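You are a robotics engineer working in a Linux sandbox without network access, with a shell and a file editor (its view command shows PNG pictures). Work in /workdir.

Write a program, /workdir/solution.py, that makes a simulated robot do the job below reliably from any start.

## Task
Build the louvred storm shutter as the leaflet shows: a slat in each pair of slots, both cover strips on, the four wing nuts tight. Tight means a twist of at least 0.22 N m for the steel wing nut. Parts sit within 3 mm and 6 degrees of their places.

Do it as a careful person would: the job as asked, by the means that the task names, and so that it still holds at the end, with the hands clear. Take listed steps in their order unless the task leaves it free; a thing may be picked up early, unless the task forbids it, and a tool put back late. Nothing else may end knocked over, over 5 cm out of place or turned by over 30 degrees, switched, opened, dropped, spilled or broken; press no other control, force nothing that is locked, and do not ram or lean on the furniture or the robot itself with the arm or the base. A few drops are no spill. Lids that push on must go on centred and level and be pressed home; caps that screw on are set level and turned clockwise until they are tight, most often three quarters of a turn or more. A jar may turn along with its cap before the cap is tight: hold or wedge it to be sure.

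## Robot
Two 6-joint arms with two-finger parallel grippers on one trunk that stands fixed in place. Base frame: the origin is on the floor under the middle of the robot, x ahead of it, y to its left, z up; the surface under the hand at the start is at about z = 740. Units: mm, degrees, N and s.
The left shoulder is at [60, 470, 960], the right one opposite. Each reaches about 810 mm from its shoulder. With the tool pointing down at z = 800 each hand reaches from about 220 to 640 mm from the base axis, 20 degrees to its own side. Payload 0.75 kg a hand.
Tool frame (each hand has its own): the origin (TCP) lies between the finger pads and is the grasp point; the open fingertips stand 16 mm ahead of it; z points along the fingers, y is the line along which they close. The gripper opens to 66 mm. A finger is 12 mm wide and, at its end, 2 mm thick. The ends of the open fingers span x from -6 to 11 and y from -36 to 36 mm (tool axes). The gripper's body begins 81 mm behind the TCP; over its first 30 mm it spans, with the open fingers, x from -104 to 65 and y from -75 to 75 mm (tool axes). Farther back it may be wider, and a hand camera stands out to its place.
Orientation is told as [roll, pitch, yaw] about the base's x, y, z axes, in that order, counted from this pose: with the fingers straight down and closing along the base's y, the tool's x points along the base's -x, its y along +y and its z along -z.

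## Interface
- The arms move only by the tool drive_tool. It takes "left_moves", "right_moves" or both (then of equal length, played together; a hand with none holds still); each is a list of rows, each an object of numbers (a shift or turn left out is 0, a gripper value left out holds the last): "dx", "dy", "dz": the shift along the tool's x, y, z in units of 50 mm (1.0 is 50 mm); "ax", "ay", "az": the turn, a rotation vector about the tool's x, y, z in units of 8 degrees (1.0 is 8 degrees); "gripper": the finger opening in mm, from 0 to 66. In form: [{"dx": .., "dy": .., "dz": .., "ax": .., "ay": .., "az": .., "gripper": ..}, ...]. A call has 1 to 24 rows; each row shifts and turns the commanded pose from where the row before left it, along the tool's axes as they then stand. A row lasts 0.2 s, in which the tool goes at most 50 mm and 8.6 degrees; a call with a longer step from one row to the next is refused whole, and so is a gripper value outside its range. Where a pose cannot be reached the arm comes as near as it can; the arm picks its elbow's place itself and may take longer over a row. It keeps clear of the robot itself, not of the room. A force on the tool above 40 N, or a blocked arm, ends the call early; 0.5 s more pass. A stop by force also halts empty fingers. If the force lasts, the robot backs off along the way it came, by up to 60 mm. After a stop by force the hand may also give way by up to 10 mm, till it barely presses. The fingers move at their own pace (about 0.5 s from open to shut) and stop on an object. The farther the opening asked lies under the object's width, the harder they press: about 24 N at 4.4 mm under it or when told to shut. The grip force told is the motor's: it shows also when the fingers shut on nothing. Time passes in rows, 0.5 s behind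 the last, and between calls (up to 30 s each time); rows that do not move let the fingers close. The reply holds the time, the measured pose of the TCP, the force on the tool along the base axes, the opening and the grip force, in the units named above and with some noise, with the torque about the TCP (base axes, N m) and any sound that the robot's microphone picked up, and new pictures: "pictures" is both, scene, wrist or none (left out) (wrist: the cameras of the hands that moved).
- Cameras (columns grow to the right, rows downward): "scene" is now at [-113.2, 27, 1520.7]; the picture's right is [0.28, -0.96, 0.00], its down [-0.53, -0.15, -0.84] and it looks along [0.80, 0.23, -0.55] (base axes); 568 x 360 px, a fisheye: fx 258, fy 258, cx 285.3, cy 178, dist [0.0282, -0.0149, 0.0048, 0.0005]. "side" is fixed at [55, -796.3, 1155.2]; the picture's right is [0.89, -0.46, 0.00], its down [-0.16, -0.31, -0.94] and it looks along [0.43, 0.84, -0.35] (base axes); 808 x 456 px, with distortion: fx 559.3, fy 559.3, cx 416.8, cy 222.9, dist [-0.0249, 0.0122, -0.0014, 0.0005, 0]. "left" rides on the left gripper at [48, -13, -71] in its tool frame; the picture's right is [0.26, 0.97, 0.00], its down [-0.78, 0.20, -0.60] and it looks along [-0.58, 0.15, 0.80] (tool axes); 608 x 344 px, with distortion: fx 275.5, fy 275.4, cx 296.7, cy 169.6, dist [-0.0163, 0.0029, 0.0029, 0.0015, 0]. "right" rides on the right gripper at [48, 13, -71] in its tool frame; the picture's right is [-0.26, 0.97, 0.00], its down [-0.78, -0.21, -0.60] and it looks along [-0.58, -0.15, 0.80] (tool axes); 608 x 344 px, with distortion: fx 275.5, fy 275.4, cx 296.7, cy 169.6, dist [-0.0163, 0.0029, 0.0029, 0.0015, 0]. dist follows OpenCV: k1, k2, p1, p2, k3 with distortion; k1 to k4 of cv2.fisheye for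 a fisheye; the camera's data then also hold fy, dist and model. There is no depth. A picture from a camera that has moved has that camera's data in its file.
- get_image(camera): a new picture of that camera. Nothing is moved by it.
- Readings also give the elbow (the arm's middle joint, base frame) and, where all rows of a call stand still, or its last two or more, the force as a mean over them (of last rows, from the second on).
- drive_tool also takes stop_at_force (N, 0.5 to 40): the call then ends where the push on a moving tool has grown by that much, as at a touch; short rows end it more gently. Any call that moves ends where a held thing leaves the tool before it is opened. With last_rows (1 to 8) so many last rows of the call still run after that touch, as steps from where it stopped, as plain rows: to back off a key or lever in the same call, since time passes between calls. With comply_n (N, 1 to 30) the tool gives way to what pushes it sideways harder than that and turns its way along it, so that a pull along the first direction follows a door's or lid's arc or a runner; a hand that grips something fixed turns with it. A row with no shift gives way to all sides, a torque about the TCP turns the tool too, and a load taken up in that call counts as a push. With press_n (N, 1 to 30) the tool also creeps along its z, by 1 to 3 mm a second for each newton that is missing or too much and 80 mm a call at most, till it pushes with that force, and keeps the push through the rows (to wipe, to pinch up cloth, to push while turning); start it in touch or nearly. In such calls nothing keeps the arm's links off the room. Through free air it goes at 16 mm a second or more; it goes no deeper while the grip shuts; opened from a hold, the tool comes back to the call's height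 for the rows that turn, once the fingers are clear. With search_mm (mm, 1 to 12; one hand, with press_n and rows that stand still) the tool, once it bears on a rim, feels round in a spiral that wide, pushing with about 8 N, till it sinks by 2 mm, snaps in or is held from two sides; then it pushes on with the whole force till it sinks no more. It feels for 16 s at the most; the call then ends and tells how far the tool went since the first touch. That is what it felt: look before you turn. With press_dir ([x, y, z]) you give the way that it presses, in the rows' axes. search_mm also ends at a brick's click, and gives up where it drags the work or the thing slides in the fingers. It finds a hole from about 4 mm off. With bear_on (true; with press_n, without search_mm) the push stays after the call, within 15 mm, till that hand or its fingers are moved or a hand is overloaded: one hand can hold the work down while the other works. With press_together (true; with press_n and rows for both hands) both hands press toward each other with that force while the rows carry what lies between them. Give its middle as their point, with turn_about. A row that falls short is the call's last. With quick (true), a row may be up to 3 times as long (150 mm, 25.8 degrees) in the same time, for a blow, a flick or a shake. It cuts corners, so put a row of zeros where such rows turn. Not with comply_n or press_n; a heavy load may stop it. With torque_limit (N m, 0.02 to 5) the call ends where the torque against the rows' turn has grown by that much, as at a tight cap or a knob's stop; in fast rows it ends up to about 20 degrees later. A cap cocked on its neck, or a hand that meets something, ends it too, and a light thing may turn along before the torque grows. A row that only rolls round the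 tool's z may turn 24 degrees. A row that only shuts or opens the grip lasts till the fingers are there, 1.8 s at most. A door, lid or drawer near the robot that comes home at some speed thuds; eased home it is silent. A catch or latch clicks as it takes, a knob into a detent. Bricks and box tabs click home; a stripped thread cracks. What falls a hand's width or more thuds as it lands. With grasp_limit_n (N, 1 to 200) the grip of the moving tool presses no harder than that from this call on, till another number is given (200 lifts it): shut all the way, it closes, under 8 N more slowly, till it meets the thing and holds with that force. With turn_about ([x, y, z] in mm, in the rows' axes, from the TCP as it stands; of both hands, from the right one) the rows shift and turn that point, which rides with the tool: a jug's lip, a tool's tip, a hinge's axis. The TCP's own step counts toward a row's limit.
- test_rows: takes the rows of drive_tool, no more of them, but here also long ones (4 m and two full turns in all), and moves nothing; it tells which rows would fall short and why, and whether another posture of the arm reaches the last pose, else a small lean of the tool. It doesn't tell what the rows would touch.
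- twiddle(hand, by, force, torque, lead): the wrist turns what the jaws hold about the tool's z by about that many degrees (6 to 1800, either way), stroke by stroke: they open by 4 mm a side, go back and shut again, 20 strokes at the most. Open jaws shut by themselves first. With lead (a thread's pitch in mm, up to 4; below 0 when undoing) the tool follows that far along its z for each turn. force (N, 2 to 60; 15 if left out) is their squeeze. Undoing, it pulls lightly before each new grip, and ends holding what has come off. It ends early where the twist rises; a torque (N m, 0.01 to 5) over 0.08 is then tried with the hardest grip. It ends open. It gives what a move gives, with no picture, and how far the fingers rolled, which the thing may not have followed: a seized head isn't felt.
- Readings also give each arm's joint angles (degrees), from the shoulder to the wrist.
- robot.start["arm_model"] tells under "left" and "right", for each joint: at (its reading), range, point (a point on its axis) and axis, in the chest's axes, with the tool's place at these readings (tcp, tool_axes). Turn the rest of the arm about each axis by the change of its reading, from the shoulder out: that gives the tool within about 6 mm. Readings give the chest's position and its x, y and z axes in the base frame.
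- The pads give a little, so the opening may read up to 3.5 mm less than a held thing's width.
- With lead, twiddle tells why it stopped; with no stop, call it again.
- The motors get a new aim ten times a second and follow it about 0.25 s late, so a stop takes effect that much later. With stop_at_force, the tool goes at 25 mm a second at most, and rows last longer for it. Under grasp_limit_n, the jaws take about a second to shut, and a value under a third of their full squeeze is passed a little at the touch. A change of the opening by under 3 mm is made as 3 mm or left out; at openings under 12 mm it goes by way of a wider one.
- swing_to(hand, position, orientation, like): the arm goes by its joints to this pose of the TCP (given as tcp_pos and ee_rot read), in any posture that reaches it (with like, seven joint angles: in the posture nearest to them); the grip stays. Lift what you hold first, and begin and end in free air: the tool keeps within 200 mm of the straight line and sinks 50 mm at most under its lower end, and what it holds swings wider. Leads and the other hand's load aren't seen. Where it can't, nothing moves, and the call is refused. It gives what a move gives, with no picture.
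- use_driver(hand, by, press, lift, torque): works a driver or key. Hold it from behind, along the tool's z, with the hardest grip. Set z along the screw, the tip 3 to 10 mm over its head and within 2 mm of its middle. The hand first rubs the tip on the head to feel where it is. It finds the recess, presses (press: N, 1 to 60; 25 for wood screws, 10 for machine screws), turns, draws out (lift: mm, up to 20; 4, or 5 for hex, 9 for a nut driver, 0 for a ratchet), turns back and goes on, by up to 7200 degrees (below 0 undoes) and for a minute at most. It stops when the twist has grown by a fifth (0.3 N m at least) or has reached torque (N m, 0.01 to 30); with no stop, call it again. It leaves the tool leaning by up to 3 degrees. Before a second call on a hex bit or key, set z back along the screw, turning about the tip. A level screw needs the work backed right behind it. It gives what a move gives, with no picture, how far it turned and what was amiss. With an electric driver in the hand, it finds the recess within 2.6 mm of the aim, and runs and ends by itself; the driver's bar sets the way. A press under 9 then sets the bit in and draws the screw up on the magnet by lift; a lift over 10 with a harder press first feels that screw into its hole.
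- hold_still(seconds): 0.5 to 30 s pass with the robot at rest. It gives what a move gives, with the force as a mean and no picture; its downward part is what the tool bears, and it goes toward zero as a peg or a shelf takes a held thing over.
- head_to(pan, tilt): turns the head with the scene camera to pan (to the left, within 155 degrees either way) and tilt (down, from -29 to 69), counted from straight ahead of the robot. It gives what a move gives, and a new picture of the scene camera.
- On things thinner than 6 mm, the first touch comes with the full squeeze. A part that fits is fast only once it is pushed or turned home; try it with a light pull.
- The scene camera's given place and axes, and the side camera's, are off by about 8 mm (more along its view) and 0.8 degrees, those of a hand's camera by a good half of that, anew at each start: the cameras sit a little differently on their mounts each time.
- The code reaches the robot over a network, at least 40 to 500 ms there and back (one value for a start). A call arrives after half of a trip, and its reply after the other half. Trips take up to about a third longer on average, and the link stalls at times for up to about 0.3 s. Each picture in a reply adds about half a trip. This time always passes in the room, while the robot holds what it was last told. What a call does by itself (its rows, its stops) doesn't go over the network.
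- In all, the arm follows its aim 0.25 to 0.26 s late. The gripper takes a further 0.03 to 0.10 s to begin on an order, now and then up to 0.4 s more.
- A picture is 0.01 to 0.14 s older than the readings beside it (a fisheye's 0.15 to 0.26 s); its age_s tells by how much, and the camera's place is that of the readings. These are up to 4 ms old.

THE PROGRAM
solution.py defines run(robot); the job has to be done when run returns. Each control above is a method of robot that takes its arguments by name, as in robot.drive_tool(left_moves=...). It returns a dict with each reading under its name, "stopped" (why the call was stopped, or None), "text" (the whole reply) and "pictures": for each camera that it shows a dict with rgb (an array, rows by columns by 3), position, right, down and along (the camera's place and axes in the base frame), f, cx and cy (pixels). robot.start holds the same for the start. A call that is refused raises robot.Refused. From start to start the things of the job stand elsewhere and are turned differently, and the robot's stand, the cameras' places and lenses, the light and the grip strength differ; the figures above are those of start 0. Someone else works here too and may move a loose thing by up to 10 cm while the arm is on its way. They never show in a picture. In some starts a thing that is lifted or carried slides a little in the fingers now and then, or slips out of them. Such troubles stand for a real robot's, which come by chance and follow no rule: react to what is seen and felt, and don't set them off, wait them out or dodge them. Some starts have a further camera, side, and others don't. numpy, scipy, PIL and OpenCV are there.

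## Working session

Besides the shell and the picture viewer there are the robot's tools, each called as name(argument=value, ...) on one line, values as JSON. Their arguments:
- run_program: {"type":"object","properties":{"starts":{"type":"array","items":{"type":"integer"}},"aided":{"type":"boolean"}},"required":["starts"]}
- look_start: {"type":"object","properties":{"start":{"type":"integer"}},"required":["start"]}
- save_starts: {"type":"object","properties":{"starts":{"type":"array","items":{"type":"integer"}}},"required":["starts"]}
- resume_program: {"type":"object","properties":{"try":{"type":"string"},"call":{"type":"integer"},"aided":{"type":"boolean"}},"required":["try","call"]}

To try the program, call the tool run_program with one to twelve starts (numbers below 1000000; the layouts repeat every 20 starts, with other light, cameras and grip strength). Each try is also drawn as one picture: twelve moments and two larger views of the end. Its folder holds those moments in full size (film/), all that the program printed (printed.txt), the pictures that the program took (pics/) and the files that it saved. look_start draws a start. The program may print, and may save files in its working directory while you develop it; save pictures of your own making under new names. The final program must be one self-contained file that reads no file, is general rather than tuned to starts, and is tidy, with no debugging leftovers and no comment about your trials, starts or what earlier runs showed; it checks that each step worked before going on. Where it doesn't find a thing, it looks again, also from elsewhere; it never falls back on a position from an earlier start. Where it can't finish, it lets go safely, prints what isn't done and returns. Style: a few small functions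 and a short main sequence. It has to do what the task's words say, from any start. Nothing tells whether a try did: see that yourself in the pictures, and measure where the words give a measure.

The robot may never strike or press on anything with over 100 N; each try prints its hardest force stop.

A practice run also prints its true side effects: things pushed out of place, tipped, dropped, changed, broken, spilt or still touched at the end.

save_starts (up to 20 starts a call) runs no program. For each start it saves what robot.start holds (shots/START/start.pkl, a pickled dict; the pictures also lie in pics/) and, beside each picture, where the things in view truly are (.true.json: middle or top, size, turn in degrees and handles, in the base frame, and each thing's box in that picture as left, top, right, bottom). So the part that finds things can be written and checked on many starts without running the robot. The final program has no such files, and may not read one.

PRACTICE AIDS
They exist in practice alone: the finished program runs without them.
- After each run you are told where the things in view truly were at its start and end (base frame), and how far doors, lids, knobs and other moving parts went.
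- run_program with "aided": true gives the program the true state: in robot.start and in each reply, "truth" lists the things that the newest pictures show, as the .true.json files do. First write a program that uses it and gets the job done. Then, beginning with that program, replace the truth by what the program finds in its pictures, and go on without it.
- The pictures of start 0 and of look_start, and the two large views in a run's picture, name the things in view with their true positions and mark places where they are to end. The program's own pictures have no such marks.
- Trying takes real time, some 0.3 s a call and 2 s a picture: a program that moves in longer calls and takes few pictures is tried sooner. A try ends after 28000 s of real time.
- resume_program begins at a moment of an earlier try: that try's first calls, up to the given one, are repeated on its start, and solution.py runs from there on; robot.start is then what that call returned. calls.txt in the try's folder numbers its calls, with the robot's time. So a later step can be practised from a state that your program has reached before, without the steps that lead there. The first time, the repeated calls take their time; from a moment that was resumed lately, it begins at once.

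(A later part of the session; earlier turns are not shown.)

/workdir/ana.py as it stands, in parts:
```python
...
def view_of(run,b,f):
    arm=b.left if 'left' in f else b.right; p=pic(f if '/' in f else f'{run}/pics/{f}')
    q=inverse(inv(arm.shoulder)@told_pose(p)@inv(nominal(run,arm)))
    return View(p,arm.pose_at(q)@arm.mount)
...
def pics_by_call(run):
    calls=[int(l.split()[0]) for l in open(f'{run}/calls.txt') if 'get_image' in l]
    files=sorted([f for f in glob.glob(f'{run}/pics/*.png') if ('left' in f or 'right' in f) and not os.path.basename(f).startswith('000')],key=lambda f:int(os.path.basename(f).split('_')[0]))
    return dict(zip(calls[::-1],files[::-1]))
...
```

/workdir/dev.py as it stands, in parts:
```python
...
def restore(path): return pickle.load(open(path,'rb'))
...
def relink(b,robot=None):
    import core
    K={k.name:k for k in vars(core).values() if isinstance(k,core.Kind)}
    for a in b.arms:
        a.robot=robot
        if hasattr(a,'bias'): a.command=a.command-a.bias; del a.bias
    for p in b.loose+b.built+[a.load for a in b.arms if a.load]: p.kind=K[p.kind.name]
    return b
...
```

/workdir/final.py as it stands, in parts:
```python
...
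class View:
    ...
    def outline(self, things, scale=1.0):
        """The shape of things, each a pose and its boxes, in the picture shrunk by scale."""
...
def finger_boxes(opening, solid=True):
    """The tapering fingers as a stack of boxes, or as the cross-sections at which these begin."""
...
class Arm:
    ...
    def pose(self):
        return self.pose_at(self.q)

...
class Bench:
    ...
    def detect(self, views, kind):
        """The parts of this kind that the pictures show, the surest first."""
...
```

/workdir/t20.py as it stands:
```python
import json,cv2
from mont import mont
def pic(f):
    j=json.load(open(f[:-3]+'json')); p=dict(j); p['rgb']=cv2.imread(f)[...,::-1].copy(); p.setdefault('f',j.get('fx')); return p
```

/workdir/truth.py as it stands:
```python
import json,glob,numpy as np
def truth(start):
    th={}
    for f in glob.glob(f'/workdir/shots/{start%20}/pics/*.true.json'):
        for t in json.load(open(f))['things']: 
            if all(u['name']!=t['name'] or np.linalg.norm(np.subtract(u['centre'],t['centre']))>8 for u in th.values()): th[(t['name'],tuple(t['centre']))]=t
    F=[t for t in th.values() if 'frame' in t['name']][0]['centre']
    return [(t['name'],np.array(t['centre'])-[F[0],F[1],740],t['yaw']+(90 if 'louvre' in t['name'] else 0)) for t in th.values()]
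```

```bash
cd /workdir; export OMP_NUM_THREADS=1 OPENBLAS_NUM_THREADS=1; cat > t46.py <<'E'
from ana import *
from truth import truth
import time
def sweep_views(run,b,upto):
    pc=pics_by_call(run); calls=[k for k in sorted(pc) if k<=upto][-18:]
    vs=[]
    for k in calls:
        v=view_of(run,b,pc[k]); arm=b.left if 'left' in pc[k] else b.right
        v.covered&=cv2.dilate(v.outline([(v.pose@inv(arm.mount),finger_boxes(66))]),np.ones((17,17))); vs.append(v)
    return vs
if __name__=='__main__':
  for st in map(int,sys.argv[1:]):
    run=f'runs/024_start{st}'; n,b=dev.restore(f'{run}/surveyed.pkl'); dev.relink(b)
    vs=sweep_views(run,b,n); b.loose=[p for p in b.loose if p.kind is not NUT]; t=time.time()
    parts=b.detect(vs,NUT); T=[p for n_,p,y in truth(st) if 'nut' in n_]
    print(st,len(T),[round(min(norm(p.pose[:2,3]-x[:2]) for x in T),1) for p in parts],f'{time.time()-t:.0f}s',flush=True)
E
python t46.py 0 1 2 3 4 5 > o1.txt & python t46.py 6 7 8 9 10 11 > o2.txt; wait; cat o1.txt o2.txt | sed 's/np.float64//g'
```

```text
0 4 [(0.7), (1.4), (0.9), (1.2)] 1s
1 4 [(1.7), (1.4), (1.4), (1.3)] 1s
2 4 [(0.4), (0.8), (0.6), (0.1), (604.5), (658.7)] 1s
3 4 [(1.0), (0.5), (1.4), (0.4), (612.2), (401.9), (378.1), (362.4), (135.4)] 1s
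4 4 [(0.6), (0.3), (0.5), (0.4), (553.9)] 1s
5 4 [(0.6), (0.0), (1.0), (0.7)] 1s
6 4 [(0.7), (0.3), (0.5), (1.8), (574.6), (366.3)] 1s
7 4 [(0.4), (0.7), (0.1), (0.6)] 1s
8 4 [(0.5), (0.9), (1.1), (0.6), (493.6)] 1s
9 4 [(0.5), (0.4), (0.7), (0.5)] 1s
10 4 [(0.6), (1.6), (0.4), (1.5), (358.0), (417.7), (377.0)] 1s
11 3 [(0.3), (0.4), (97.4), (0.9), (519.8), (497.9)] 1s
```

run_program(starts=[32,33,34,35,36,37,38,39,20,22,26,27])

```text
start 32: the program ran to its end; ended at 2047 s after 1253 calls; force stops 0; side effects: none; picture: runs/034_start32/film.png
truly, at the start (base frame, mm): white louvre slat middle [455.0, 443.0, 772.0], turned -69.0 degrees; white louvre slat middle [465.0, 418.0, 772.0], turned -69.0 degrees; white louvre slat middle [474.0, 393.0, 772.0], turned -69.0 degrees; white louvre slat middle [484.0, 368.0, 772.0], turned -69.0 degrees; white louvre slat middle [494.0, 342.0, 772.0], turned -69.0 degrees; white louvre slat middle [503.0, 317.0, 772.0], turned -69.0 degrees; white louvre slat middle [513.0, 292.0, 772.0], turned -69.0 degrees; white louvre slat middle [523.0, 267.0, 772.0], turned -69.0 degrees; yellow cover strip middle [441.0, -261.0, 746.0], turned -2.0 degrees; yellow cover strip middle [460.0, -338.0, 746.0], turned 0.0 degrees; steel wing nut middle [450.0, -413.0, 750.0], turned -172.0 degrees; steel wing nut middle [364.0, -489.0, 750.0], turned 137.0 degrees; steel wing nut middle [703.0, -303.0, 750.0], turned 25.0 degrees; steel wing nut middle [365.0, -400.0, 750.0], turned 57.0 degrees; teal shutter frame middle [440.0, 0.0, 772.0], turned -90.0 degrees; wooden slat holder middle [489.0, 355.0, 751.0], turned -69.0 degrees
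truly, at the end (base frame, mm): white louvre slat middle [439.0, -126.0, 763.0], turned -90.0 degrees; white louvre slat middle [440.0, -54.0, 763.0], turned -90.0 degrees; white louvre slat middle [440.0, -18.0, 763.0], turned -90.0 degrees; white louvre slat middle [440.0, 54.0, 763.0], turned -90.0 degrees; white louvre slat middle [439.0, 126.0, 763.0], turned -90.0 degrees; white louvre slat middle [439.0, 90.0, 763.0], turned -90.0 degrees; white louvre slat middle [440.0, 18.0, 763.0], turned -90.0 degrees; white louvre slat middle [440.0, -90.0, 763.0], turned -90.0 degrees; yellow cover strip middle [332.0, 0.0, 790.0], turned -90.0 degrees; yellow cover strip middle [548.0, 0.0, 790.0], turned -89.0 degrees; steel wing nut middle [547.0, 120.0, 806.0], turned -68.0 degrees; steel wing nut middle [364.0, -489.0, 750.0], turned 137.0 degrees; steel wing nut middle [703.0, -303.0, 750.0], turned 25.0 degrees; steel wing nut middle [365.0, -400.0, 750.0], turned 57.0 degrees; wooden slat holder middle [488.0, 356.0, 751.0], turned -69.0 degrees; teal shutter frame middle [440.0, 0.0, 772.0], turned -90.0 degrees
Stopped, because the left arm finds no free way. Not done: wing nut 1, wing nut 2, wing nut 3, wing nut 4.
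The left hand is not clear: the left arm finds no free way.

start 33: the program ran to its end; ended at 3524 s after 1923 calls; force stops 0; side effects: none; picture: runs/034_start33/film.png
truly, at the start (base frame, mm): white louvre slat middle [355.0, 405.0, 772.0], turned -84.0 degrees; white louvre slat middle [358.0, 379.0, 772.0], turned -84.0 degrees; white louvre slat middle [360.0, 352.0, 772.0], turned -84.0 degrees; white louvre slat middle [363.0, 325.0, 772.0], turned -84.0 degrees; white louvre slat middle [366.0, 298.0, 772.0], turned -84.0 degrees; white louvre slat middle [369.0, 271.0, 772.0], turned -84.0 degrees; white louvre slat middle [372.0, 244.0, 772.0], turned -84.0 degrees; white louvre slat middle [375.0, 218.0, 772.0], turned -84.0 degrees; yellow cover strip middle [418.0, -298.0, 746.0], turned 2.0 degrees; yellow cover strip middle [473.0, -384.0, 746.0], turned 6.0 degrees; steel wing nut middle [591.0, -473.0, 750.0], turned 139.0 degrees; steel wing nut middle [244.0, -96.0, 750.0], turned -76.0 degrees; steel wing nut middle [251.0, -398.0, 750.0], turned -26.0 degrees; steel wing nut middle [599.0, -163.0, 750.0], turned -113.0 degrees; teal shutter frame middle [440.0, -50.0, 772.0], turned -90.0 degrees; wooden slat holder middle [365.0, 311.0, 751.0], turned -84.0 degrees
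truly, at the end (base frame, mm): white louvre slat middle [441.0, -177.0, 763.0], turned -90.0 degrees; white louvre slat middle [442.0, -141.0, 763.0], turned -90.0 degrees; white louvre slat middle [442.0, -105.0, 763.0], turned -90.0 degrees; white louvre slat middle [442.0, -69.0, 763.0], turned 90.0 degrees; white louvre slat middle [442.0, -33.0, 763.0], turned -90.0 degrees; white louvre slat middle [441.0, 3.0, 763.0], turned -90.0 degrees; white louvre slat middle [441.0, 39.0, 763.0], turned -90.0 degrees; white louvre slat middle [441.0, 75.0, 763.0], turned -90.0 degrees; yellow cover strip middle [549.0, -50.0, 790.0], turned -90.0 degrees; yellow cover strip middle [332.0, -52.0, 790.0], turned 90.0 degrees; steel wing nut middle [549.0, 69.0, 806.0], turned -44.0 degrees; steel wing nut middle [333.0, 69.0, 806.0], turned -92.0 degrees; steel wing nut middle [549.0, -171.0, 806.0], turned 168.0 degrees; steel wing nut middle [599.0, -163.0, 750.0], turned -113.0 degrees; wooden slat holder middle [365.0, 312.0, 751.0], turned -84.0 degrees
Stopped, because the fingers miss the wing nut. Not done: wing nut 4.

start 34: the program ran to its end; ended at 4481 s after 2539 calls; force stops 2, the hardest at 40 N; side effects: none; picture: runs/034_start34/film.png
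truly, at the start (base frame, mm): white louvre slat middle [492.0, 518.0, 772.0], turned -113.0 degrees; white louvre slat middle [481.0, 493.0, 772.0], turned -113.0 degrees; white louvre slat middle [471.0, 469.0, 772.0], turned -113.0 degrees; white louvre slat middle [460.0, 444.0, 772.0], turned -113.0 degrees; white louvre slat middle [449.0, 419.0, 772.0], turned -113.0 degrees; white louvre slat middle [439.0, 394.0, 772.0], turned -113.0 degrees; white louvre slat middle [428.0, 369.0, 772.0], turned -113.0 degrees; white louvre slat middle [418.0, 344.0, 772.0], turned -113.0 degrees; yellow cover strip middle [541.0, -210.0, 746.0], turned 1.0 degrees; yellow cover strip middle [485.0, -270.0, 746.0], turned 0.0 degrees; steel wing nut middle [432.0, -363.0, 750.0], turned 169.0 degrees; steel wing nut middle [424.0, -439.0, 750.0], turned 64.0 degrees; steel wing nut middle [528.0, -320.0, 750.0], turned -169.0 degrees; steel wing nut middle [765.0, -312.0, 750.0], turned -132.0 degrees; teal shutter frame middle [490.0, 50.0, 772.0], turned -90.0 degrees; wooden slat holder middle [455.0, 431.0, 751.0], turned -113.0 degrees
truly, at the end (base frame, mm): white louvre slat middle [491.0, 139.0, 763.0], turned -90.0 degrees; white louvre slat middle [491.0, 103.0, 763.0], turned -90.0 degrees; white louvre slat middle [490.0, 67.0, 763.0], turned 90.0 degrees; white louvre slat middle [490.0, 31.0, 763.0], turned 90.0 degrees; white louvre slat middle [490.0, -5.0, 763.0], turned 90.0 degrees; white louvre slat middle [491.0, -41.0, 763.0], turned 90.0 degrees; white louvre slat middle [490.0, -77.0, 763.0], turned 90.0 degrees; white louvre slat middle [491.0, 175.0, 763.0], turned 90.0 degrees; yellow cover strip middle [598.0, 50.0, 790.0], turned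 90.0 degrees; yellow cover strip middle [383.0, 50.0, 790.0], turned -90.0 degrees; steel wing nut middle [598.0, 170.0, 806.0], turned 147.0 degrees; steel wing nut middle [434.0, -352.0, 747.0], turned 161.0 degrees; steel wing nut middle [462.0, 27.0, 747.0], turned 11.0 degrees; steel wing nut middle [599.0, -70.0, 806.0], turned 175.0 degrees; wooden slat holder middle [455.0, 431.0, 751.0], turned -113.0 degrees
Stopped, because no wing nut is within reach. Not done: wing nut 3, wing nut 4.

start 35: the program ran to its end; ended at 4063 s after 1983 calls; force stops 0; side effects: none; picture: runs/034_start35/film.png
truly, at the start (base frame, mm): white louvre slat middle [323.0, 418.0, 772.0], turned -101.0 degrees; white louvre slat middle [318.0, 392.0, 772.0], turned -101.0 degrees; white louvre slat middle [313.0, 365.0, 772.0], turned -101.0 degrees; white louvre slat middle [308.0, 339.0, 772.0], turned -101.0 degrees; white louvre slat middle [303.0, 312.0, 772.0], turned -101.0 degrees; white louvre slat middle [298.0, 286.0, 772.0], turned -101.0 degrees; white louvre slat middle [293.0, 259.0, 772.0], turned -101.0 degrees; white louvre slat middle [288.0, 233.0, 772.0], turned -101.0 degrees; yellow cover strip middle [449.0, -304.0, 746.0], turned -2.0 degrees; yellow cover strip middle [422.0, -377.0, 746.0], turned 3.0 degrees; steel wing nut middle [284.0, -484.0, 750.0], turned -103.0 degrees; steel wing nut middle [609.0, -464.0, 750.0], turned 148.0 degrees; steel wing nut middle [461.0, -567.0, 750.0], turned -16.0 degrees; steel wing nut middle [561.0, -174.0, 750.0], turned -94.0 degrees; teal shutter frame middle [390.0, -50.0, 772.0], turned -90.0 degrees; wooden slat holder middle [306.0, 325.0, 751.0], turned -101.0 degrees
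truly, at the end (base frame, mm): white louvre slat middle [390.0, -141.0, 763.0], turned 90.0 degrees; white louvre slat middle [390.0, -105.0, 763.0], turned 90.0 degrees; white louvre slat middle [391.0, -69.0, 763.0], turned -90.0 degrees; white louvre slat middle [390.0, -33.0, 763.0], turned -90.0 degrees; white louvre slat middle [390.0, 3.0, 763.0], turned -90.0 degrees; white louvre slat middle [389.0, 39.0, 763.0], turned -90.0 degrees; white louvre slat middle [390.0, -177.0, 763.0], turned 90.0 degrees; white louvre slat middle [389.0, 75.0, 763.0], turned -90.0 degrees; yellow cover strip middle [283.0, -50.0, 790.0], turned 90.0 degrees; yellow cover strip middle [497.0, -51.0, 790.0], turned -90.0 degrees; steel wing nut middle [282.0, -171.0, 806.0], turned -134.0 degrees; steel wing nut middle [498.0, -170.0, 806.0], turned -70.0 degrees; steel wing nut middle [498.0, 70.0, 806.0], turned -29.0 degrees; steel wing nut middle [282.0, 69.0, 806.0], turned -65.0 degrees; wooden slat holder middle [306.0, 326.0, 751.0], turned -101.0 degrees
The shutter is built.

start 36: the program ran to its end; ended at 3654 s after 1960 calls; force stops 0; side effects: none; picture: runs/034_start36/film.png
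truly, at the start (base frame, mm): white louvre slat middle [424.0, 386.0, 772.0], turned -78.0 degrees; white louvre slat middle [429.0, 359.0, 772.0], turned -78.0 degrees; white louvre slat middle [435.0, 333.0, 772.0], turned -78.0 degrees; white louvre slat middle [441.0, 306.0, 772.0], turned -78.0 degrees; white louvre slat middle [447.0, 280.0, 772.0], turned -78.0 degrees; white louvre slat middle [452.0, 254.0, 772.0], turned -78.0 degrees; white louvre slat middle [458.0, 227.0, 772.0], turned -78.0 degrees; white louvre slat middle [464.0, 201.0, 772.0], turned -78.0 degrees; yellow cover strip middle [487.0, -305.0, 746.0], turned 4.0 degrees; yellow cover strip middle [385.0, -370.0, 746.0], turned 0.0 degrees; steel wing nut middle [631.0, -451.0, 750.0], turned 168.0 degrees; steel wing nut middle [370.0, -457.0, 750.0], turned -32.0 degrees; steel wing nut middle [251.0, -312.0, 750.0], turned -105.0 degrees; steel wing nut middle [260.0, -472.0, 750.0], turned -155.0 degrees; teal shutter frame middle [390.0, -50.0, 772.0], turned -90.0 degrees; wooden slat holder middle [444.0, 293.0, 751.0], turned -78.0 degrees
truly, at the end (base frame, mm): white louvre slat middle [389.0, -176.0, 763.0], turned -90.0 degrees; white louvre slat middle [389.0, -140.0, 763.0], turned -90.0 degrees; white louvre slat middle [389.0, -104.0, 763.0], turned -90.0 degrees; white louvre slat middle [389.0, -68.0, 763.0], turned -90.0 degrees; white louvre slat middle [389.0, -32.0, 763.0], turned -90.0 degrees; white louvre slat middle [389.0, 40.0, 763.0], turned -90.0 degrees; white louvre slat middle [390.0, 76.0, 763.0], turned -90.0 degrees; white louvre slat middle [389.0, 4.0, 763.0], turned -90.0 degrees; yellow cover strip middle [283.0, -50.0, 790.0], turned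 90.0 degrees; yellow cover strip middle [499.0, -49.0, 790.0], turned -90.0 degrees; steel wing nut middle [498.0, -169.0, 806.0], turned -146.0 degrees; steel wing nut middle [498.0, 71.0, 806.0], turned 111.0 degrees; steel wing nut middle [282.0, -169.0, 806.0], turned 172.0 degrees; steel wing nut middle [282.0, 71.0, 806.0], turned 15.0 degrees
The shutter is built.

start 37: the program ran to its end; ended at 2927 s after 1404 calls; force stops 1, the hardest at 40 N; side effects: none; picture: runs/034_start37/film.png
truly, at the start (base frame, mm): white louvre slat middle [451.0, 559.0, 772.0], turned -123.0 degrees; white louvre slat middle [436.0, 536.0, 772.0], turned -123.0 degrees; white louvre slat middle [422.0, 513.0, 772.0], turned -123.0 degrees; white louvre slat middle [407.0, 490.0, 772.0], turned -123.0 degrees; white louvre slat middle [393.0, 468.0, 772.0], turned -123.0 degrees; white louvre slat middle [378.0, 445.0, 772.0], turned -123.0 degrees; white louvre slat middle [364.0, 422.0, 772.0], turned -123.0 degrees; white louvre slat middle [349.0, 399.0, 772.0], turned -123.0 degrees; yellow cover strip middle [382.0, -166.0, 746.0], turned 1.0 degrees; yellow cover strip middle [371.0, -238.0, 746.0], turned -1.0 degrees; steel wing nut middle [614.0, -229.0, 750.0], turned -19.0 degrees; steel wing nut middle [579.0, -411.0, 750.0], turned 155.0 degrees; steel wing nut middle [597.0, -296.0, 750.0], turned -27.0 degrees; steel wing nut middle [271.0, -379.0, 750.0], turned 12.0 degrees; teal shutter frame middle [390.0, 100.0, 772.0], turned -90.0 degrees; wooden slat holder middle [400.0, 479.0, 751.0], turned -123.0 degrees
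truly, at the end (base frame, mm): white louvre slat middle [387.0, 224.0, 771.0], turned 87.0 degrees; white louvre slat middle [388.0, 188.0, 771.0], turned 87.0 degrees; white louvre slat middle [389.0, 116.0, 771.0], turned 87.0 degrees; white louvre slat middle [390.0, 80.0, 771.0], turned 87.0 degrees; white louvre slat middle [390.0, 44.0, 771.0], turned 87.0 degrees; white louvre slat middle [391.0, 8.0, 771.0], turned 87.0 degrees; white louvre slat middle [388.0, 152.0, 771.0], turned 87.0 degrees; white louvre slat middle [391.0, -28.0, 772.0], turned 87.0 degrees; yellow cover strip middle [283.0, 97.0, 804.0], turned -89.0 degrees; yellow cover strip middle [498.0, 101.0, 792.0], turned 90.0 degrees; steel wing nut middle [614.0, -229.0, 750.0], turned -19.0 degrees; steel wing nut middle [498.0, 220.0, 807.0], turned 57.0 degrees; steel wing nut middle [501.0, -20.0, 808.0], turned 11.0 degrees; steel wing nut middle [297.0, 332.0, 750.0], turned -123.0 degrees; wooden slat holder middle [399.0, 478.0, 751.0], turned -123.0 degrees
Stopped, because there is no place to lay the wing nut for another grip. Not done: wing nut 3, wing nut 4.

start 38: the program ran to its end; ended at 2544 s after 1448 calls; force stops 0; side effects: none; picture: runs/034_start38/film.png
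truly, at the start (base frame, mm): white louvre slat middle [329.0, 371.0, 772.0], turned -95.0 degrees; white louvre slat middle [327.0, 344.0, 772.0], turned -95.0 degrees; white louvre slat middle [325.0, 317.0, 772.0], turned -95.0 degrees; white louvre slat middle [322.0, 290.0, 772.0], turned -95.0 degrees; white louvre slat middle [320.0, 264.0, 772.0], turned -95.0 degrees; white louvre slat middle [318.0, 237.0, 772.0], turned -95.0 degrees; white louvre slat middle [316.0, 210.0, 772.0], turned -95.0 degrees; white louvre slat middle [313.0, 183.0, 772.0], turned -95.0 degrees; yellow cover strip middle [366.0, -285.0, 746.0], turned 0.0 degrees; yellow cover strip middle [410.0, -518.0, 746.0], turned 0.0 degrees; steel wing nut middle [381.0, -342.0, 750.0], turned 112.0 degrees; steel wing nut middle [648.0, -335.0, 750.0], turned 103.0 degrees; steel wing nut middle [296.0, -445.0, 750.0], turned 162.0 degrees; steel wing nut middle [637.0, -254.0, 750.0], turned -164.0 degrees; teal shutter frame middle [390.0, -50.0, 772.0], turned -90.0 degrees; wooden slat holder middle [321.0, 277.0, 751.0], turned -95.0 degrees
truly, at the end (base frame, mm): white louvre slat middle [390.0, -176.0, 763.0], turned -90.0 degrees; white louvre slat middle [391.0, -140.0, 763.0], turned -90.0 degrees; white louvre slat middle [391.0, -104.0, 763.0], turned 90.0 degrees; white louvre slat middle [391.0, -68.0, 763.0], turned -90.0 degrees; white louvre slat middle [390.0, -32.0, 763.0], turned 90.0 degrees; white louvre slat middle [390.0, 4.0, 763.0], turned -90.0 degrees; white louvre slat middle [390.0, 40.0, 763.0], turned 90.0 degrees; white louvre slat middle [390.0, 76.0, 763.0], turned 90.0 degrees; yellow cover strip middle [283.0, -50.0, 790.0], turned 90.0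 degrees; yellow cover strip middle [500.0, -49.0, 790.0], turned -90.0 degrees; steel wing nut middle [499.0, 70.0, 806.0], turned 158.0 degrees; steel wing nut middle [648.0, -335.0, 750.0], turned 103.0 degrees; steel wing nut middle [499.0, -171.0, 806.0], turned 108.0 degrees; steel wing nut middle [485.0, -279.0, 750.0], turned -129.0 degrees
Stopped, because there is no place to lay the wing nut for another grip. Not done: wing nut 2, wing nut 3, wing nut 4.

start 39: the program ran to its end; ended at 2353 s after 1361 calls; force stops 0; side effects: none; picture: runs/034_start39/film.png
truly, at the start (base frame, mm): white louvre slat middle [475.0, 514.0, 772.0], turned -60.0 degrees; white louvre slat middle [489.0, 491.0, 772.0], turned -60.0 degrees; white louvre slat middle [502.0, 468.0, 772.0], turned -60.0 degrees; white louvre slat middle [516.0, 444.0, 772.0], turned -60.0 degrees; white louvre slat middle [530.0, 421.0, 772.0], turned -60.0 degrees; white louvre slat middle [544.0, 398.0, 772.0], turned -60.0 degrees; white louvre slat middle [557.0, 374.0, 772.0], turned -60.0 degrees; white louvre slat middle [571.0, 351.0, 772.0], turned -60.0 degrees; yellow cover strip middle [426.0, -405.0, 746.0], turned 88.0 degrees; yellow cover strip middle [703.0, -288.0, 746.0], turned -172.0 degrees; steel wing nut middle [598.0, -372.0, 750.0], turned -88.0 degrees; steel wing nut middle [363.0, -446.0, 750.0], turned 107.0 degrees; steel wing nut middle [515.0, -369.0, 750.0], turned 144.0 degrees; steel wing nut middle [652.0, -446.0, 750.0], turned -28.0 degrees; teal shutter frame middle [540.0, 50.0, 772.0], turned -90.0 degrees; wooden slat holder middle [523.0, 433.0, 751.0], turned -60.0 degrees
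truly, at the end (base frame, mm): white louvre slat middle [541.0, 104.0, 763.0], turned -90.0 degrees; white louvre slat middle [541.0, 140.0, 763.0], turned -90.0 degrees; white louvre slat middle [540.0, 68.0, 763.0], turned 90.0 degrees; white louvre slat middle [541.0, 32.0, 763.0], turned -90.0 degrees; white louvre slat middle [540.0, -4.0, 763.0], turned -90.0 degrees; white louvre slat middle [542.0, -40.0, 763.0], turned -90.0 degrees; white louvre slat middle [540.0, -76.0, 763.0], turned -90.0 degrees; white louvre slat middle [540.0, 176.0, 763.0], turned -90.0 degrees; yellow cover strip middle [650.0, 51.0, 790.0], turned -90.0 degrees; yellow cover strip middle [433.0, 51.0, 790.0], turned -90.0 degrees; steel wing nut middle [598.0, -372.0, 750.0], turned -88.0 degrees; steel wing nut middle [363.0, -446.0, 750.0], turned 107.0 degrees; steel wing nut middle [515.0, -369.0, 750.0], turned 144.0 degrees; steel wing nut middle [652.0, -446.0, 750.0], turned -28.0 degrees
Stopped, because no cover strip is within reach. Not done: cover strip 2, wing nut 1, wing nut 2, wing nut 3, wing nut 4.

start 20: the program ran to its end; ended at 5711 s after 3334 calls; force stops 0; side effects: none; picture: runs/034_start20/film.png
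truly, at the start (base frame, mm): white louvre slat middle [446.0, 522.0, 772.0], turned -60.0 degrees; white louvre slat middle [460.0, 499.0, 772.0], turned -60.0 degrees; white louvre slat middle [473.0, 475.0, 772.0], turned -60.0 degrees; white louvre slat middle [486.0, 452.0, 772.0], turned -60.0 degrees; white louvre slat middle [500.0, 428.0, 772.0], turned -60.0 degrees; white louvre slat middle [513.0, 405.0, 772.0], turned -60.0 degrees; white louvre slat middle [526.0, 382.0, 772.0], turned -60.0 degrees; white louvre slat middle [540.0, 358.0, 772.0], turned -60.0 degrees; yellow cover strip middle [480.0, -153.0, 746.0], turned -4.0 degrees; yellow cover strip middle [485.0, -220.0, 746.0], turned 0.0 degrees; steel wing nut middle [555.0, -291.0, 750.0], turned -10.0 degrees; steel wing nut middle [506.0, -411.0, 750.0], turned 129.0 degrees; steel wing nut middle [320.0, -339.0, 750.0], turned 15.0 degrees; steel wing nut middle [314.0, -274.0, 750.0], turned 142.0 degrees; teal shutter frame middle [490.0, 100.0, 772.0], turned -90.0 degrees; wooden slat holder middle [493.0, 440.0, 751.0], turned -60.0 degrees
truly, at the end (base frame, mm): white louvre slat middle [489.0, 225.0, 763.0], turned 90.0 degrees; white louvre slat middle [489.0, 189.0, 763.0], turned 90.0 degrees; white louvre slat middle [489.0, 9.0, 763.0], turned -90.0 degrees; white louvre slat middle [488.0, 81.0, 763.0], turned -90.0 degrees; white louvre slat middle [489.0, 153.0, 763.0], turned -90.0 degrees; white louvre slat middle [489.0, 117.0, 763.0], turned 90.0 degrees; white louvre slat middle [488.0, 45.0, 763.0], turned -90.0 degrees; white louvre slat middle [488.0, -27.0, 763.0], turned -90.0 degrees; yellow cover strip middle [597.0, 99.0, 790.0], turned 90.0 degrees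; yellow cover strip middle [382.0, 99.0, 790.0], turned 90.0 degrees; steel wing nut middle [382.0, 220.0, 806.0], turned -46.0 degrees; steel wing nut middle [598.0, 219.0, 806.0], turned -147.0 degrees; steel wing nut middle [381.0, -20.0, 806.0], turned -62.0 degrees; steel wing nut middle [597.0, -21.0, 806.0], turned 39.0 degrees; wooden slat holder middle [493.0, 441.0, 751.0], turned -60.0 degrees
The shutter is built.

start 22: the program ran to its end; ended at 4297 s after 2537 calls; force stops 2, the hardest at 42 N; side effects: none; picture: runs/034_start22/film.png
truly, at the start (base frame, mm): white louvre slat middle [509.0, 407.0, 772.0], turned -101.0 degrees; white louvre slat middle [504.0, 380.0, 772.0], turned -101.0 degrees; white louvre slat middle [498.0, 354.0, 772.0], turned -101.0 degrees; white louvre slat middle [493.0, 327.0, 772.0], turned -101.0 degrees; white louvre slat middle [488.0, 301.0, 772.0], turned -101.0 degrees; white louvre slat middle [482.0, 274.0, 772.0], turned -101.0 degrees; white louvre slat middle [477.0, 248.0, 772.0], turned -101.0 degrees; white louvre slat middle [472.0, 221.0, 772.0], turned -101.0 degrees; yellow cover strip middle [535.0, -300.0, 746.0], turned 0.0 degrees; yellow cover strip middle [514.0, -363.0, 746.0], turned 2.0 degrees; steel wing nut middle [621.0, -447.0, 750.0], turned 29.0 degrees; steel wing nut middle [483.0, -260.0, 750.0], turned -178.0 degrees; steel wing nut middle [507.0, -580.0, 750.0], turned 113.0 degrees; steel wing nut middle [553.0, -462.0, 750.0], turned -67.0 degrees; wooden slat holder middle [490.0, 314.0, 751.0], turned -101.0 degrees; teal shutter frame middle [540.0, -50.0, 772.0], turned -90.0 degrees
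truly, at the end (base frame, mm): white louvre slat middle [540.0, 39.0, 763.0], turned 90.0 degrees; white louvre slat middle [540.0, 75.0, 763.0], turned 90.0 degrees; white louvre slat middle [541.0, 3.0, 763.0], turned 90.0 degrees; white louvre slat middle [539.0, -33.0, 763.0], turned -90.0 degrees; white louvre slat middle [540.0, -69.0, 763.0], turned -90.0 degrees; white louvre slat middle [539.0, -105.0, 763.0], turned -90.0 degrees; white louvre slat middle [539.0, -141.0, 763.0], turned -90.0 degrees; white louvre slat middle [540.0, -177.0, 763.0], turned -90.0 degrees; yellow cover strip middle [647.0, -51.0, 790.0], turned 90.0 degrees; yellow cover strip middle [433.0, -50.0, 790.0], turned -90.0 degrees; steel wing nut middle [621.0, -447.0, 750.0], turned 29.0 degrees; steel wing nut middle [483.0, -260.0, 750.0], turned -178.0 degrees; steel wing nut middle [648.0, 69.0, 806.0], turned 147.0 degrees; steel wing nut middle [648.0, -171.0, 806.0], turned 41.0 degrees; teal shutter frame middle [540.0, -51.0, 772.0], turned -90.0 degrees; leaflet middle [872.0, 4.0, 873.0], turned -95.0 degrees
Stopped, because the right arm finds no free way. Not done: wing nut 2, wing nut 3, wing nut 4.
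The right hand is not clear: the right arm finds no free way.

start 26: the program ran to its end; ended at 3971 s after 1986 calls; force stops 0; side effects: none; picture: runs/034_start26/film.png
truly, at the start (base frame, mm): white louvre slat middle [578.0, 367.0, 772.0], turned -105.0 degrees; white louvre slat middle [571.0, 341.0, 772.0], turned -105.0 degrees; white louvre slat middle [564.0, 315.0, 772.0], turned -105.0 degrees; white louvre slat middle [556.0, 289.0, 772.0], turned -105.0 degrees; white louvre slat middle [549.0, 263.0, 772.0], turned -105.0 degrees; white louvre slat middle [542.0, 237.0, 772.0], turned -105.0 degrees; white louvre slat middle [535.0, 211.0, 772.0], turned -105.0 degrees; white louvre slat middle [528.0, 185.0, 772.0], turned -105.0 degrees; yellow cover strip middle [611.0, -352.0, 746.0], turned -2.0 degrees; yellow cover strip middle [496.0, -417.0, 746.0], turned -2.0 degrees; steel wing nut middle [505.0, -615.0, 750.0], turned -119.0 degrees; steel wing nut middle [596.0, -594.0, 750.0], turned -130.0 degrees; steel wing nut middle [314.0, -195.0, 750.0], turned -140.0 degrees; steel wing nut middle [750.0, -461.0, 750.0], turned -81.0 degrees; teal shutter frame middle [490.0, -100.0, 772.0], turned -90.0 degrees; wooden slat holder middle [553.0, 276.0, 751.0], turned -105.0 degrees
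truly, at the end (base frame, mm): white louvre slat middle [490.0, -46.0, 763.0], turned 90.0 degrees; white louvre slat middle [491.0, 26.0, 763.0], turned 90.0 degrees; white louvre slat middle [490.0, -10.0, 763.0], turned 90.0 degrees; white louvre slat middle [490.0, -82.0, 763.0], turned 90.0 degrees; white louvre slat middle [491.0, -118.0, 763.0], turned -90.0 degrees; white louvre slat middle [491.0, -154.0, 763.0], turned -90.0 degrees; white louvre slat middle [491.0, -190.0, 763.0], turned -90.0 degrees; white louvre slat middle [490.0, -226.0, 763.0], turned -90.0 degrees; yellow cover strip middle [382.0, -100.0, 790.0], turned 90.0 degrees; yellow cover strip middle [598.0, -100.0, 790.0], turned -90.0 degrees; steel wing nut middle [598.0, 20.0, 806.0], turned -173.0 degrees; steel wing nut middle [382.0, 21.0, 806.0], turned -175.0 degrees; steel wing nut middle [597.0, -220.0, 806.0], turned -14.0 degrees; steel wing nut middle [749.0, -456.0, 750.0], turned -85.0 degrees
Stopped, because the fingers miss the wing nut. Not done: wing nut 4.

start 27: the program ran to its end; ended at 3307 s after 1759 calls; force stops 0; side effects: none; picture: runs/034_start27/film.png
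truly, at the start (base frame, mm): white louvre slat middle [495.0, 331.0, 772.0], turned -87.0 degrees; white louvre slat middle [496.0, 304.0, 772.0], turned -87.0 degrees; white louvre slat middle [498.0, 277.0, 772.0], turned -87.0 degrees; white louvre slat middle [499.0, 250.0, 772.0], turned -87.0 degrees; white louvre slat middle [501.0, 223.0, 772.0], turned -87.0 degrees; white louvre slat middle [502.0, 196.0, 772.0], turned -87.0 degrees; white louvre slat middle [504.0, 169.0, 772.0], turned -87.0 degrees; white louvre slat middle [505.0, 142.0, 772.0], turned -87.0 degrees; yellow cover strip middle [440.0, -364.0, 746.0], turned 0.0 degrees; yellow cover strip middle [515.0, -461.0, 746.0], turned 3.0 degrees; steel wing nut middle [330.0, -555.0, 750.0], turned -17.0 degrees; steel wing nut middle [397.0, -574.0, 750.0], turned 180.0 degrees; steel wing nut middle [502.0, -557.0, 750.0], turned 144.0 degrees; steel wing nut middle [615.0, -552.0, 750.0], turned -14.0 degrees; teal shutter frame middle [440.0, -100.0, 772.0], turned -90.0 degrees; wooden slat holder middle [500.0, 236.0, 751.0], turned -87.0 degrees
truly, at the end (base frame, mm): white louvre slat middle [440.0, 25.0, 763.0], turned -90.0 degrees; white louvre slat middle [440.0, -11.0, 763.0], turned -90.0 degrees; white louvre slat middle [440.0, -47.0, 763.0], turned -90.0 degrees; white louvre slat middle [440.0, -83.0, 763.0], turned -90.0 degrees; white louvre slat middle [440.0, -119.0, 763.0], turned -90.0 degrees; white louvre slat middle [440.0, -155.0, 763.0], turned -90.0 degrees; white louvre slat middle [440.0, -191.0, 763.0], turned -90.0 degrees; white louvre slat middle [440.0, -227.0, 763.0], turned -90.0 degrees; yellow cover strip middle [548.0, -101.0, 790.0],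 turned -90.0 degrees; yellow cover strip middle [332.0, -100.0, 790.0], turned 90.0 degrees; steel wing nut middle [332.0, 19.0, 806.0], turned -69.0 degrees; steel wing nut middle [548.0, -221.0, 806.0], turned 76.0 degrees; steel wing nut middle [548.0, 19.0, 806.0], turned -146.0 degrees; steel wing nut middle [332.0, -221.0, 806.0], turned -130.0 degrees
The shutter is built.
```

```bash
cd /workdir; for i in 32 33 34 35 36 37 38 39 20 22 26 27; do echo "== $i"; grep "FAILED\|DROP\|NOT SEATED\|SHORT\|STOP" runs/034_start$i/log.txt | grep -v "torque grew" | sed -E 's/FAILED fit_//; s/drive_tool stopped in//; s/; the commanded.*//' | cut -c1-105 | awk '{k=$0; sub(/^\[[0-9]+\] /,"",k); if(k==p){n++} else {if(n) print "     (+" n ")"; n=0; print}; p=k} END{if(n) print "     (+" n ")"}'; done
```

```text
== 32
[1018] STOP  row 7 (left hand): the held thing left the tool
     (+1)
[1206] STOP  row 5 (left hand): the held thing left the tool
[1214] STOP  row 3 (left hand): the held thing left the tool
     (+1)
[1250] nut (108, 120) the left arm finds no free way
     (+5)
== 33
[1190] STOP  row 4 (right hand): the held thing left the tool
[1201] STOP  row 14 (right hand): the arm was blocked
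[1201] SHORT right e arm was blocked
[1201] nut (108, -120) the right arm is stopped: stopped in row 14 (right hand): the arm was blocked
[1336] SHORT left : [150.1, 203.0, 1079.0]
[1336] nut (-108, 120) the left arm is stopped: it cannot go on
[1546] nut (-108, -120) the fingers miss the wing nut
     (+5)
== 34
[1094] STOP  row 1 (left hand): the force on the tool passed its limit at 40 N (the readings are from aft
[1094] SHORT left m after the stop)
[1094] nut (108, 120) the left arm is stopped: stopped in row 1 (left hand): the force on the tool passed
[1214] STOP  row 1 (left hand): the force on the tool passed its limit at 40 N (the readings are from aft
[1214] SHORT left m after the stop)
[1214] nut (108, 120) the left arm is stopped: stopped in row 1 (left hand): the force on the tool passed
[1352] STOP  row 5 (right hand): the held thing left the tool
[1352] DROP wing nut right [ -60.29 -470.99   99.82]
[1352] nut (108, -120) the wing nut has slipped out of the fingers
[1468] STOP  row 3 (right hand): the held thing left the tool
[1468] DROP wing nut right [-22.35 -64.63 187.59]
[1468] nut (108, -120) the wing nut has slipped out of the fingers
[1531] nut (108, -120) no wing nut is within reach
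     (+1)
[1672] nut (108, -120) the fingers miss the wing nut
[2088] STOP  row 4 (right hand): the held thing left the tool
[2226] nut (-108, 120) no wing nut is within reach
     (+5)
== 35
[381] slat 54 the slat does not enter its slots
[694] slat -126 no slat is within reach
[1138] STOP  row 16 (left hand): the arm was blocked
[1138] SHORT left e arm was blocked
[1138] nut (108, 120) the left arm is stopped: stopped in row 16 (left hand): the arm was blocked
[1139] SHORT left : [251.9, 274.9, 1096.0]
[1139] nut (108, 120) the left arm is stopped: it cannot go on
[1509] STOP  row 3 (left hand): the held thing left the tool
     (+1)
[1754] STOP  row 8 (right hand): the arm was blocked
[1754] SHORT right e arm was blocked
[1754] nut (-108, -120) the right arm is stopped: stopped in row 8 (right hand): the arm was blocked
[1882] STOP  row 1 (right hand): the held thing left the tool
== 36
[1087] nut (108, 120) the wing nut does not catch its thread
[1204] STOP  row 3 (left hand): the held thing left the tool
[1340] STOP  row 3 (right hand): the held thing left the tool
[1348] STOP  row 11 (right hand): the arm was blocked
[1348] SHORT right e arm was blocked
[1348] nut (108, -120) the right arm is stopped: stopped in row 11 (right hand): the arm was blocked
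[1349] SHORT right [274.8, -331.2, 1127.2]
[1349] nut (108, -120) the right arm is stopped: it cannot go on
[1436] STOP  row 3 (right hand): the held thing left the tool
[1444] STOP  row 11 (right hand): the arm was blocked
[1444] SHORT right e arm was blocked
[1444] nut (108, -120) the right arm is stopped: stopped in row 11 (right hand): the arm was blocked
[1694] STOP  row 4 (left hand): the held thing left the tool
[1884] STOP  row 3 (right hand): the held thing left the tool
== 37
[825] nut (108, 120) the wing nut is no longer where it was
[1124] STOP  row 3 (right hand): the held thing left the tool
[1160] STOP  row 2 (right hand): the held thing left the tool
[1188] STOP  row 6 (right hand): the held thing left the tool
[1379] STOP  row 12 (left hand): the force on the tool passed its limit at 40 N (the readings are from af
[1379] SHORT left m after the stop)
[1379] nut (-108, 120) the left arm is stopped: stopped in row 12 (left hand): the force on the tool pass
[1396] nut (-108, 120) there is no place to lay the wing nut for another grip
     (+4)
== 38
[949] STOP  row 2 (left hand): the held thing left the tool
[962] STOP  row 22 (left hand): the arm was blocked
[962] SHORT left e arm was blocked
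[962] nut (108, 120) the left arm is stopped: stopped in row 22 (left hand): the arm was blocked
[1252] nut (108, -120) the wing nut is not on its stud
[1416] nut (108, -120) the wing nut does not catch its thread
[1440] nut (108, -120) there is no place to lay the wing nut for another grip
     (+3)
== 39
[297] slat 90 the slat does not enter its slots
[658] slat -54 the slat does not enter its slots
[1026] strip -108 the cover strip does not go onto its studs
[1069] NOT SEATED
     (+2)
[1107] strip -108 the cover strip does not sit in its place
[1171] strip -108 no cover strip is within reach
     (+3)
== 20
[752] STOP  row 6 (right hand): the held thing left the tool
[752] DROP cover strip right [ -22.42 -251.88  117.31]
[752] strip 108 the cover strip has slipped out of the fingers
[921] STOP  row 4 (right hand): the held thing left the tool
[921] DROP cover strip right [ -36.74 -320.06   85.66]
[921] strip -108 the cover strip has slipped out of the fingers
[1210] nut (108, 120) the wing nut does not catch its thread
[1284] STOP  row 20 (left hand): the arm was blocked
[1284] SHORT left e arm was blocked
[1284] nut (108, 120) the left arm is stopped: stopped in row 20 (left hand): the arm was blocked
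[2021] STOP  row 1 (left hand): the held thing left the tool
     (+3)
[2236] nut (-108, 120) the wing nut does not get tight
[2404] STOP  row 1 (left hand): the held thing left the tool
     (+3)
[2621] nut (-108, 120) the wing nut does not get tight
[2747] STOP  row 1 (left hand): the held thing left the tool
     (+4)
[3075] STOP  row 7 (right hand): the held thing left the tool
[3081] STOP  row 5 (right hand): the held thing left the tool
[3098] STOP  row 10 (right hand): the arm was blocked
[3098] SHORT right e arm was blocked
[3098] nut (-108, -120) the right arm is stopped: stopped in row 10 (right hand): the arm was blocked
[3200] STOP  row 3 (right hand): the held thing left the tool
[3207] STOP  row 11 (right hand): the arm was blocked
[3207] SHORT right e arm was blocked
[3207] nut (-108, -120) the right arm is stopped: stopped in row 11 (right hand): the arm was blocked
[3296] STOP  row 4 (right hand): the held thing left the tool
== 22
[1439] STOP  row 3 (right hand): the held thing left the tool
     (+1)
[1680] STOP  row 1 (right hand): the held thing left the tool
[1681] STOP  row 1 (right hand): the force on the tool passed its limit at 41 N (the readings are from af
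[1681] SHORT right m after the stop)
[1681] nut (108, -120) the right arm is stopped: stopped in row 1 (right hand): the force on the tool pas
[1810] STOP  row 1 (right hand): the held thing left the tool
     (+2)
[2086] nut (108, -120) the wing nut does not get tight
[2212] STOP  row 1 (right hand): the held thing left the tool
[2213] STOP  row 1 (right hand): the force on the tool passed its limit at 42 N (the readings are from af
[2213] SHORT right m after the stop)
[2213] nut (108, -120) the right arm is stopped: stopped in row 1 (right hand): the force on the tool pas
[2351] STOP  row 1 (right hand): the held thing left the tool
     (+2)
[2534] nut (108, -120) the right arm finds no free way
     (+2)
== 26
[1320] STOP  row 3 (right hand): the held thing left the tool
[1330] STOP  row 12 (right hand): the arm was blocked
[1330] SHORT right e arm was blocked
[1330] nut (108, -120) the right arm is stopped: stopped in row 12 (right hand): the arm was blocked
[1503] STOP  row 24 (left hand): the held thing left the tool
[1622] nut (-108, -120) the fingers miss the wing nut
     (+1)
[1763] nut (-108, -120) no wing nut is within reach
     (+1)
[1904] nut (-108, -120) the fingers miss the wing nut
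     (+1)
== 27
[1020] STOP  row 15 (left hand): the held thing left the tool
[1184] STOP  row 2 (right hand): the held thing left the tool
[1343] STOP  row 3 (left hand): the held thing left the tool
[1548] STOP  row 2 (right hand): the held thing left the tool
[1611] STOP  row 1 (right hand): the held thing left the tool
```

```bash
cd /workdir; awk -F'[][]' '$2>=1285 && $2<=1349' runs/034_start36/log.txt | grep "arc\|swing\|on stud" | cut -c1-140;  awk -F'[][]' '$2>=1337 && $2<=1349' runs/034_start36/trace.txt | cut -c1-190; awk -F'[][]' '$2>=1150 && $2<=1250' runs/034_start32/log.txt | grep "arc\|swing\|on stud\|wing\|tw " | cut -c1-140 | tail -22
```

```text
[1324] on stud [-0.6   0.44  0.31  0.02 -0.42  0.97] 62.81 51.16 172 0.92 0.94
[1324] arc right 70 [-0. -0. -1.]
[1335]   swing 69 [ 0.07 -1.12  1.16  0.14 -0.05 -0.13] 16.0 15.6 33.0 0.07 [0.3 1.4 0.1]
[1340]   swing 4 [-0.4   0.18 -1.12 -0.15 -0.02  1.16] 32.0 15.6 32.4 -0.08 [-0.7 -0.5  2.6]
[1345]   swing 69 [-0.41 -0.81  1.17  0.23 -0.26 -1.03] 16.0 15.3 33.1 0.12 [-0.2  0.4 -0.9]
[1338] r n36 gNone q[ 34.43 45.05 67.79 -0.08 67.8 -147.84] e[ 0.09 0.44 -0.48 -0.15 0.15 0.7 ] p[ 106. -120.5 73.6] low58 F[ 3.2 1.7 -1.5] M[0.0, 0.02, 0.01] o53.4
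[1339] r n2 g0 q[ 34.37 44.98 67.93 0.22 67.78 -148.12] e[ 0.02 0.38 -0.33 0.15 0.13 0.43] p[ 105.3 -120.5 73.5] low57 F[ 2.2 2.9 -0.3] M[-0.06, 0.03, -0.04] o32.0
[1340] r n35 gNone q[ 34.61 45.03 67.67 -0.02 68.09 -130.98] e[ 0.53 0.37 -0.28 -0.09 0.29 -258.41] p[ 104.7 -119.1 74.4] low58 F[-0.7 -0.5 2.6] M[-0.07, 0.06, -0.08] o15.6
[1341] r n2 g54 q[ 34.61 45.  67.92 -0.04 67.58 -131.07] e[ 0. -0.02 0.25 -0.02 -0.52 -0.09] p[ 105.1 -118.9 73.4] low57 F[ 1.4 0.5 -0.1] M[0.03, -0.02, -0.06] o53.4
[1342] r n3 gNone q[ 34.61 45.15 67.81 -0.12 67.82 -148.25] e[ 0.36 0.79 -0.54 -0.19 0.22 0.29] p[ 104.8 -119.5 72.6] low57 F[1.2 2.2 0.2] M[0.0, -0.05, -0.02] o53.4
[1343] r n2 g0 q[ 34.46 45.18 67.81 0.12 67.77 -148.68] e[ 0.21 0.83 -0.54 0.05 0.17 -0.14] p[ 105.2 -119.9 72.3] low56 F[ 1.7 2.7 -0.1] M[0.03, -0.03, -0.05] o16.0
[1345] r n35 gNone q[ 34.03 45.36 67.51 -0.01 68.13 126.24] e[-0.05 0.7 -0.43 -0.08 0.33 -1.19] p[ 107.6 -123.6 72.1] low56 F[-0.2 0.4 -0.9] M[0.07, -0.14, 0.12] o15.3
[1346] r n2 g54 q[ 34.07 45.26 67.66 -0.28 67.9 126.78] e[-0.01 0.61 -0.29 -0.35 0.1 -0.64] p[ 108.1 -123.9 72.3] low56 F[ 2.3 2.3 -1. ] M[0.01, 0.04, 0.01] o54.4
[1179]   swing 23 [ 1.59  0.28  0.24 -0.08  0.05 -0.37] 16.4 16.3 31.1 0.08 [ 1.9 -2.9  5.9]
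[1184]   swing 23 [ 1.31 -0.52 -1.16 -0.07  0.05 -0.13] 16.1 15.9 33.5 0.04 [-2.6  1.3  1.3]
[1192]   swing 23 [ 1.83 -1.02 -3.16 -0.07  0.05 -0.1 ] 15.0 14.2 32.9 0.07 [-2.5  1.   8.8]
[1198]   swing 23 [-0.2  -0.74 -0.34  0.04 -0.04 -0.13] 15.2 15.0 33.5 0.08 [-0.5  1.5  2.9]
[1206]   swing 7 [ 1.09  0.62  1.73 -0.12  0.09 -0.37] 55.7 16.3 32.8 -0.02 [ 4.2 -3.3  3.8]
[1214]   swing 4 [ 3.23  1.72 -4.32  0.01  0.57 -1.68] 55.4 13.6 32.9 -0.07 [ 2.5 -2.6  3.8]
[1225] on stud [-0.99  0.86 -5.17 -0.71 -0.2  23.29] 55.38 94.27 165 0.89 0.93
[1225] wing left 12 [17.  0.  3.  0.  0.  0.] 3.5 8.6
[1234] grip wing nut left [-0.13 -0.76 -0.    0.07 -0.26  0.02] 2.5 32.9 [ 0.9 -0.4  0.4]
[1235]   tw [ 0.01  0.71  0.01 -0.49 -0.23 -0.05] 2.4 33.5 -0.04 0.07 [-5.7  2.9  3.7]
[1236]   tw [ 0.25 -0.05  0.2  -0.64 -0.38  0.09] 2.4 32.8 -0.04 0.16 [-9.6  5.7  5. ]
[1237]   tw [ 0.09  0.23  0.14 -0.29 -0.16 -0.13] 2.4 33.1 0.01 0.03 [-1.2 -0.3  0.8]
[1238]   tw [ 0.11  0.38  0.25 -0.23 -0.14 -0.22] 2.4 32.8 -0.02 0.15 [-7.7  3.9  3.1]
[1239]   tw [ 0.23 -0.03  0.22 -0.45 -0.11 -0.08] 2.4 32.7 -0.02 0.14 [-6.9  4.7  3.1]
[1240]   tw [-0.   -0.05  0.32 -0.38 -0.09 -0.26] 2.4 33.5 -0.04 0.1 [-6.2  2.6  4. ]
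[1241]   tw [ 0.22  0.34  0.06 -0.2  -0.18 -0.26] 2.4 32.9 0.06 0.18 [-5.2  2.9  1.8]
[1242]   tw [ 0.32 -0.04  0.52 -0.31  0.04 -0.13] 2.4 33.0 -0.01 0.17 [-8.   3.8  2.8]
[1243]   tw [ 0.34 -0.31  0.34 -0.22  0.04 -0.2 ] 2.4 32.7 -0.05 0.11 [-6.9  4.5  2.8]
[1244]   tw [ 0.04  0.12  0.36 -0.03  0.03 -0.41] 2.4 33.5 0.06 0.13 [-3.5  1.1  1.3]
[1245]   tw [ 0.21 -0.33  0.43 -0.42 -0.07 -0.23] 2.4 32.8 0.01 0.16 [-6.4  3.7  2.6]
[1246]   tw [ 0.08 -0.6   0.36  0.    0.03  0.06] 2.4 32.9 0.01 0.08 [-3.   1.8  5.5]
[1248] arc left 24 [-0.  0. -1.]
```

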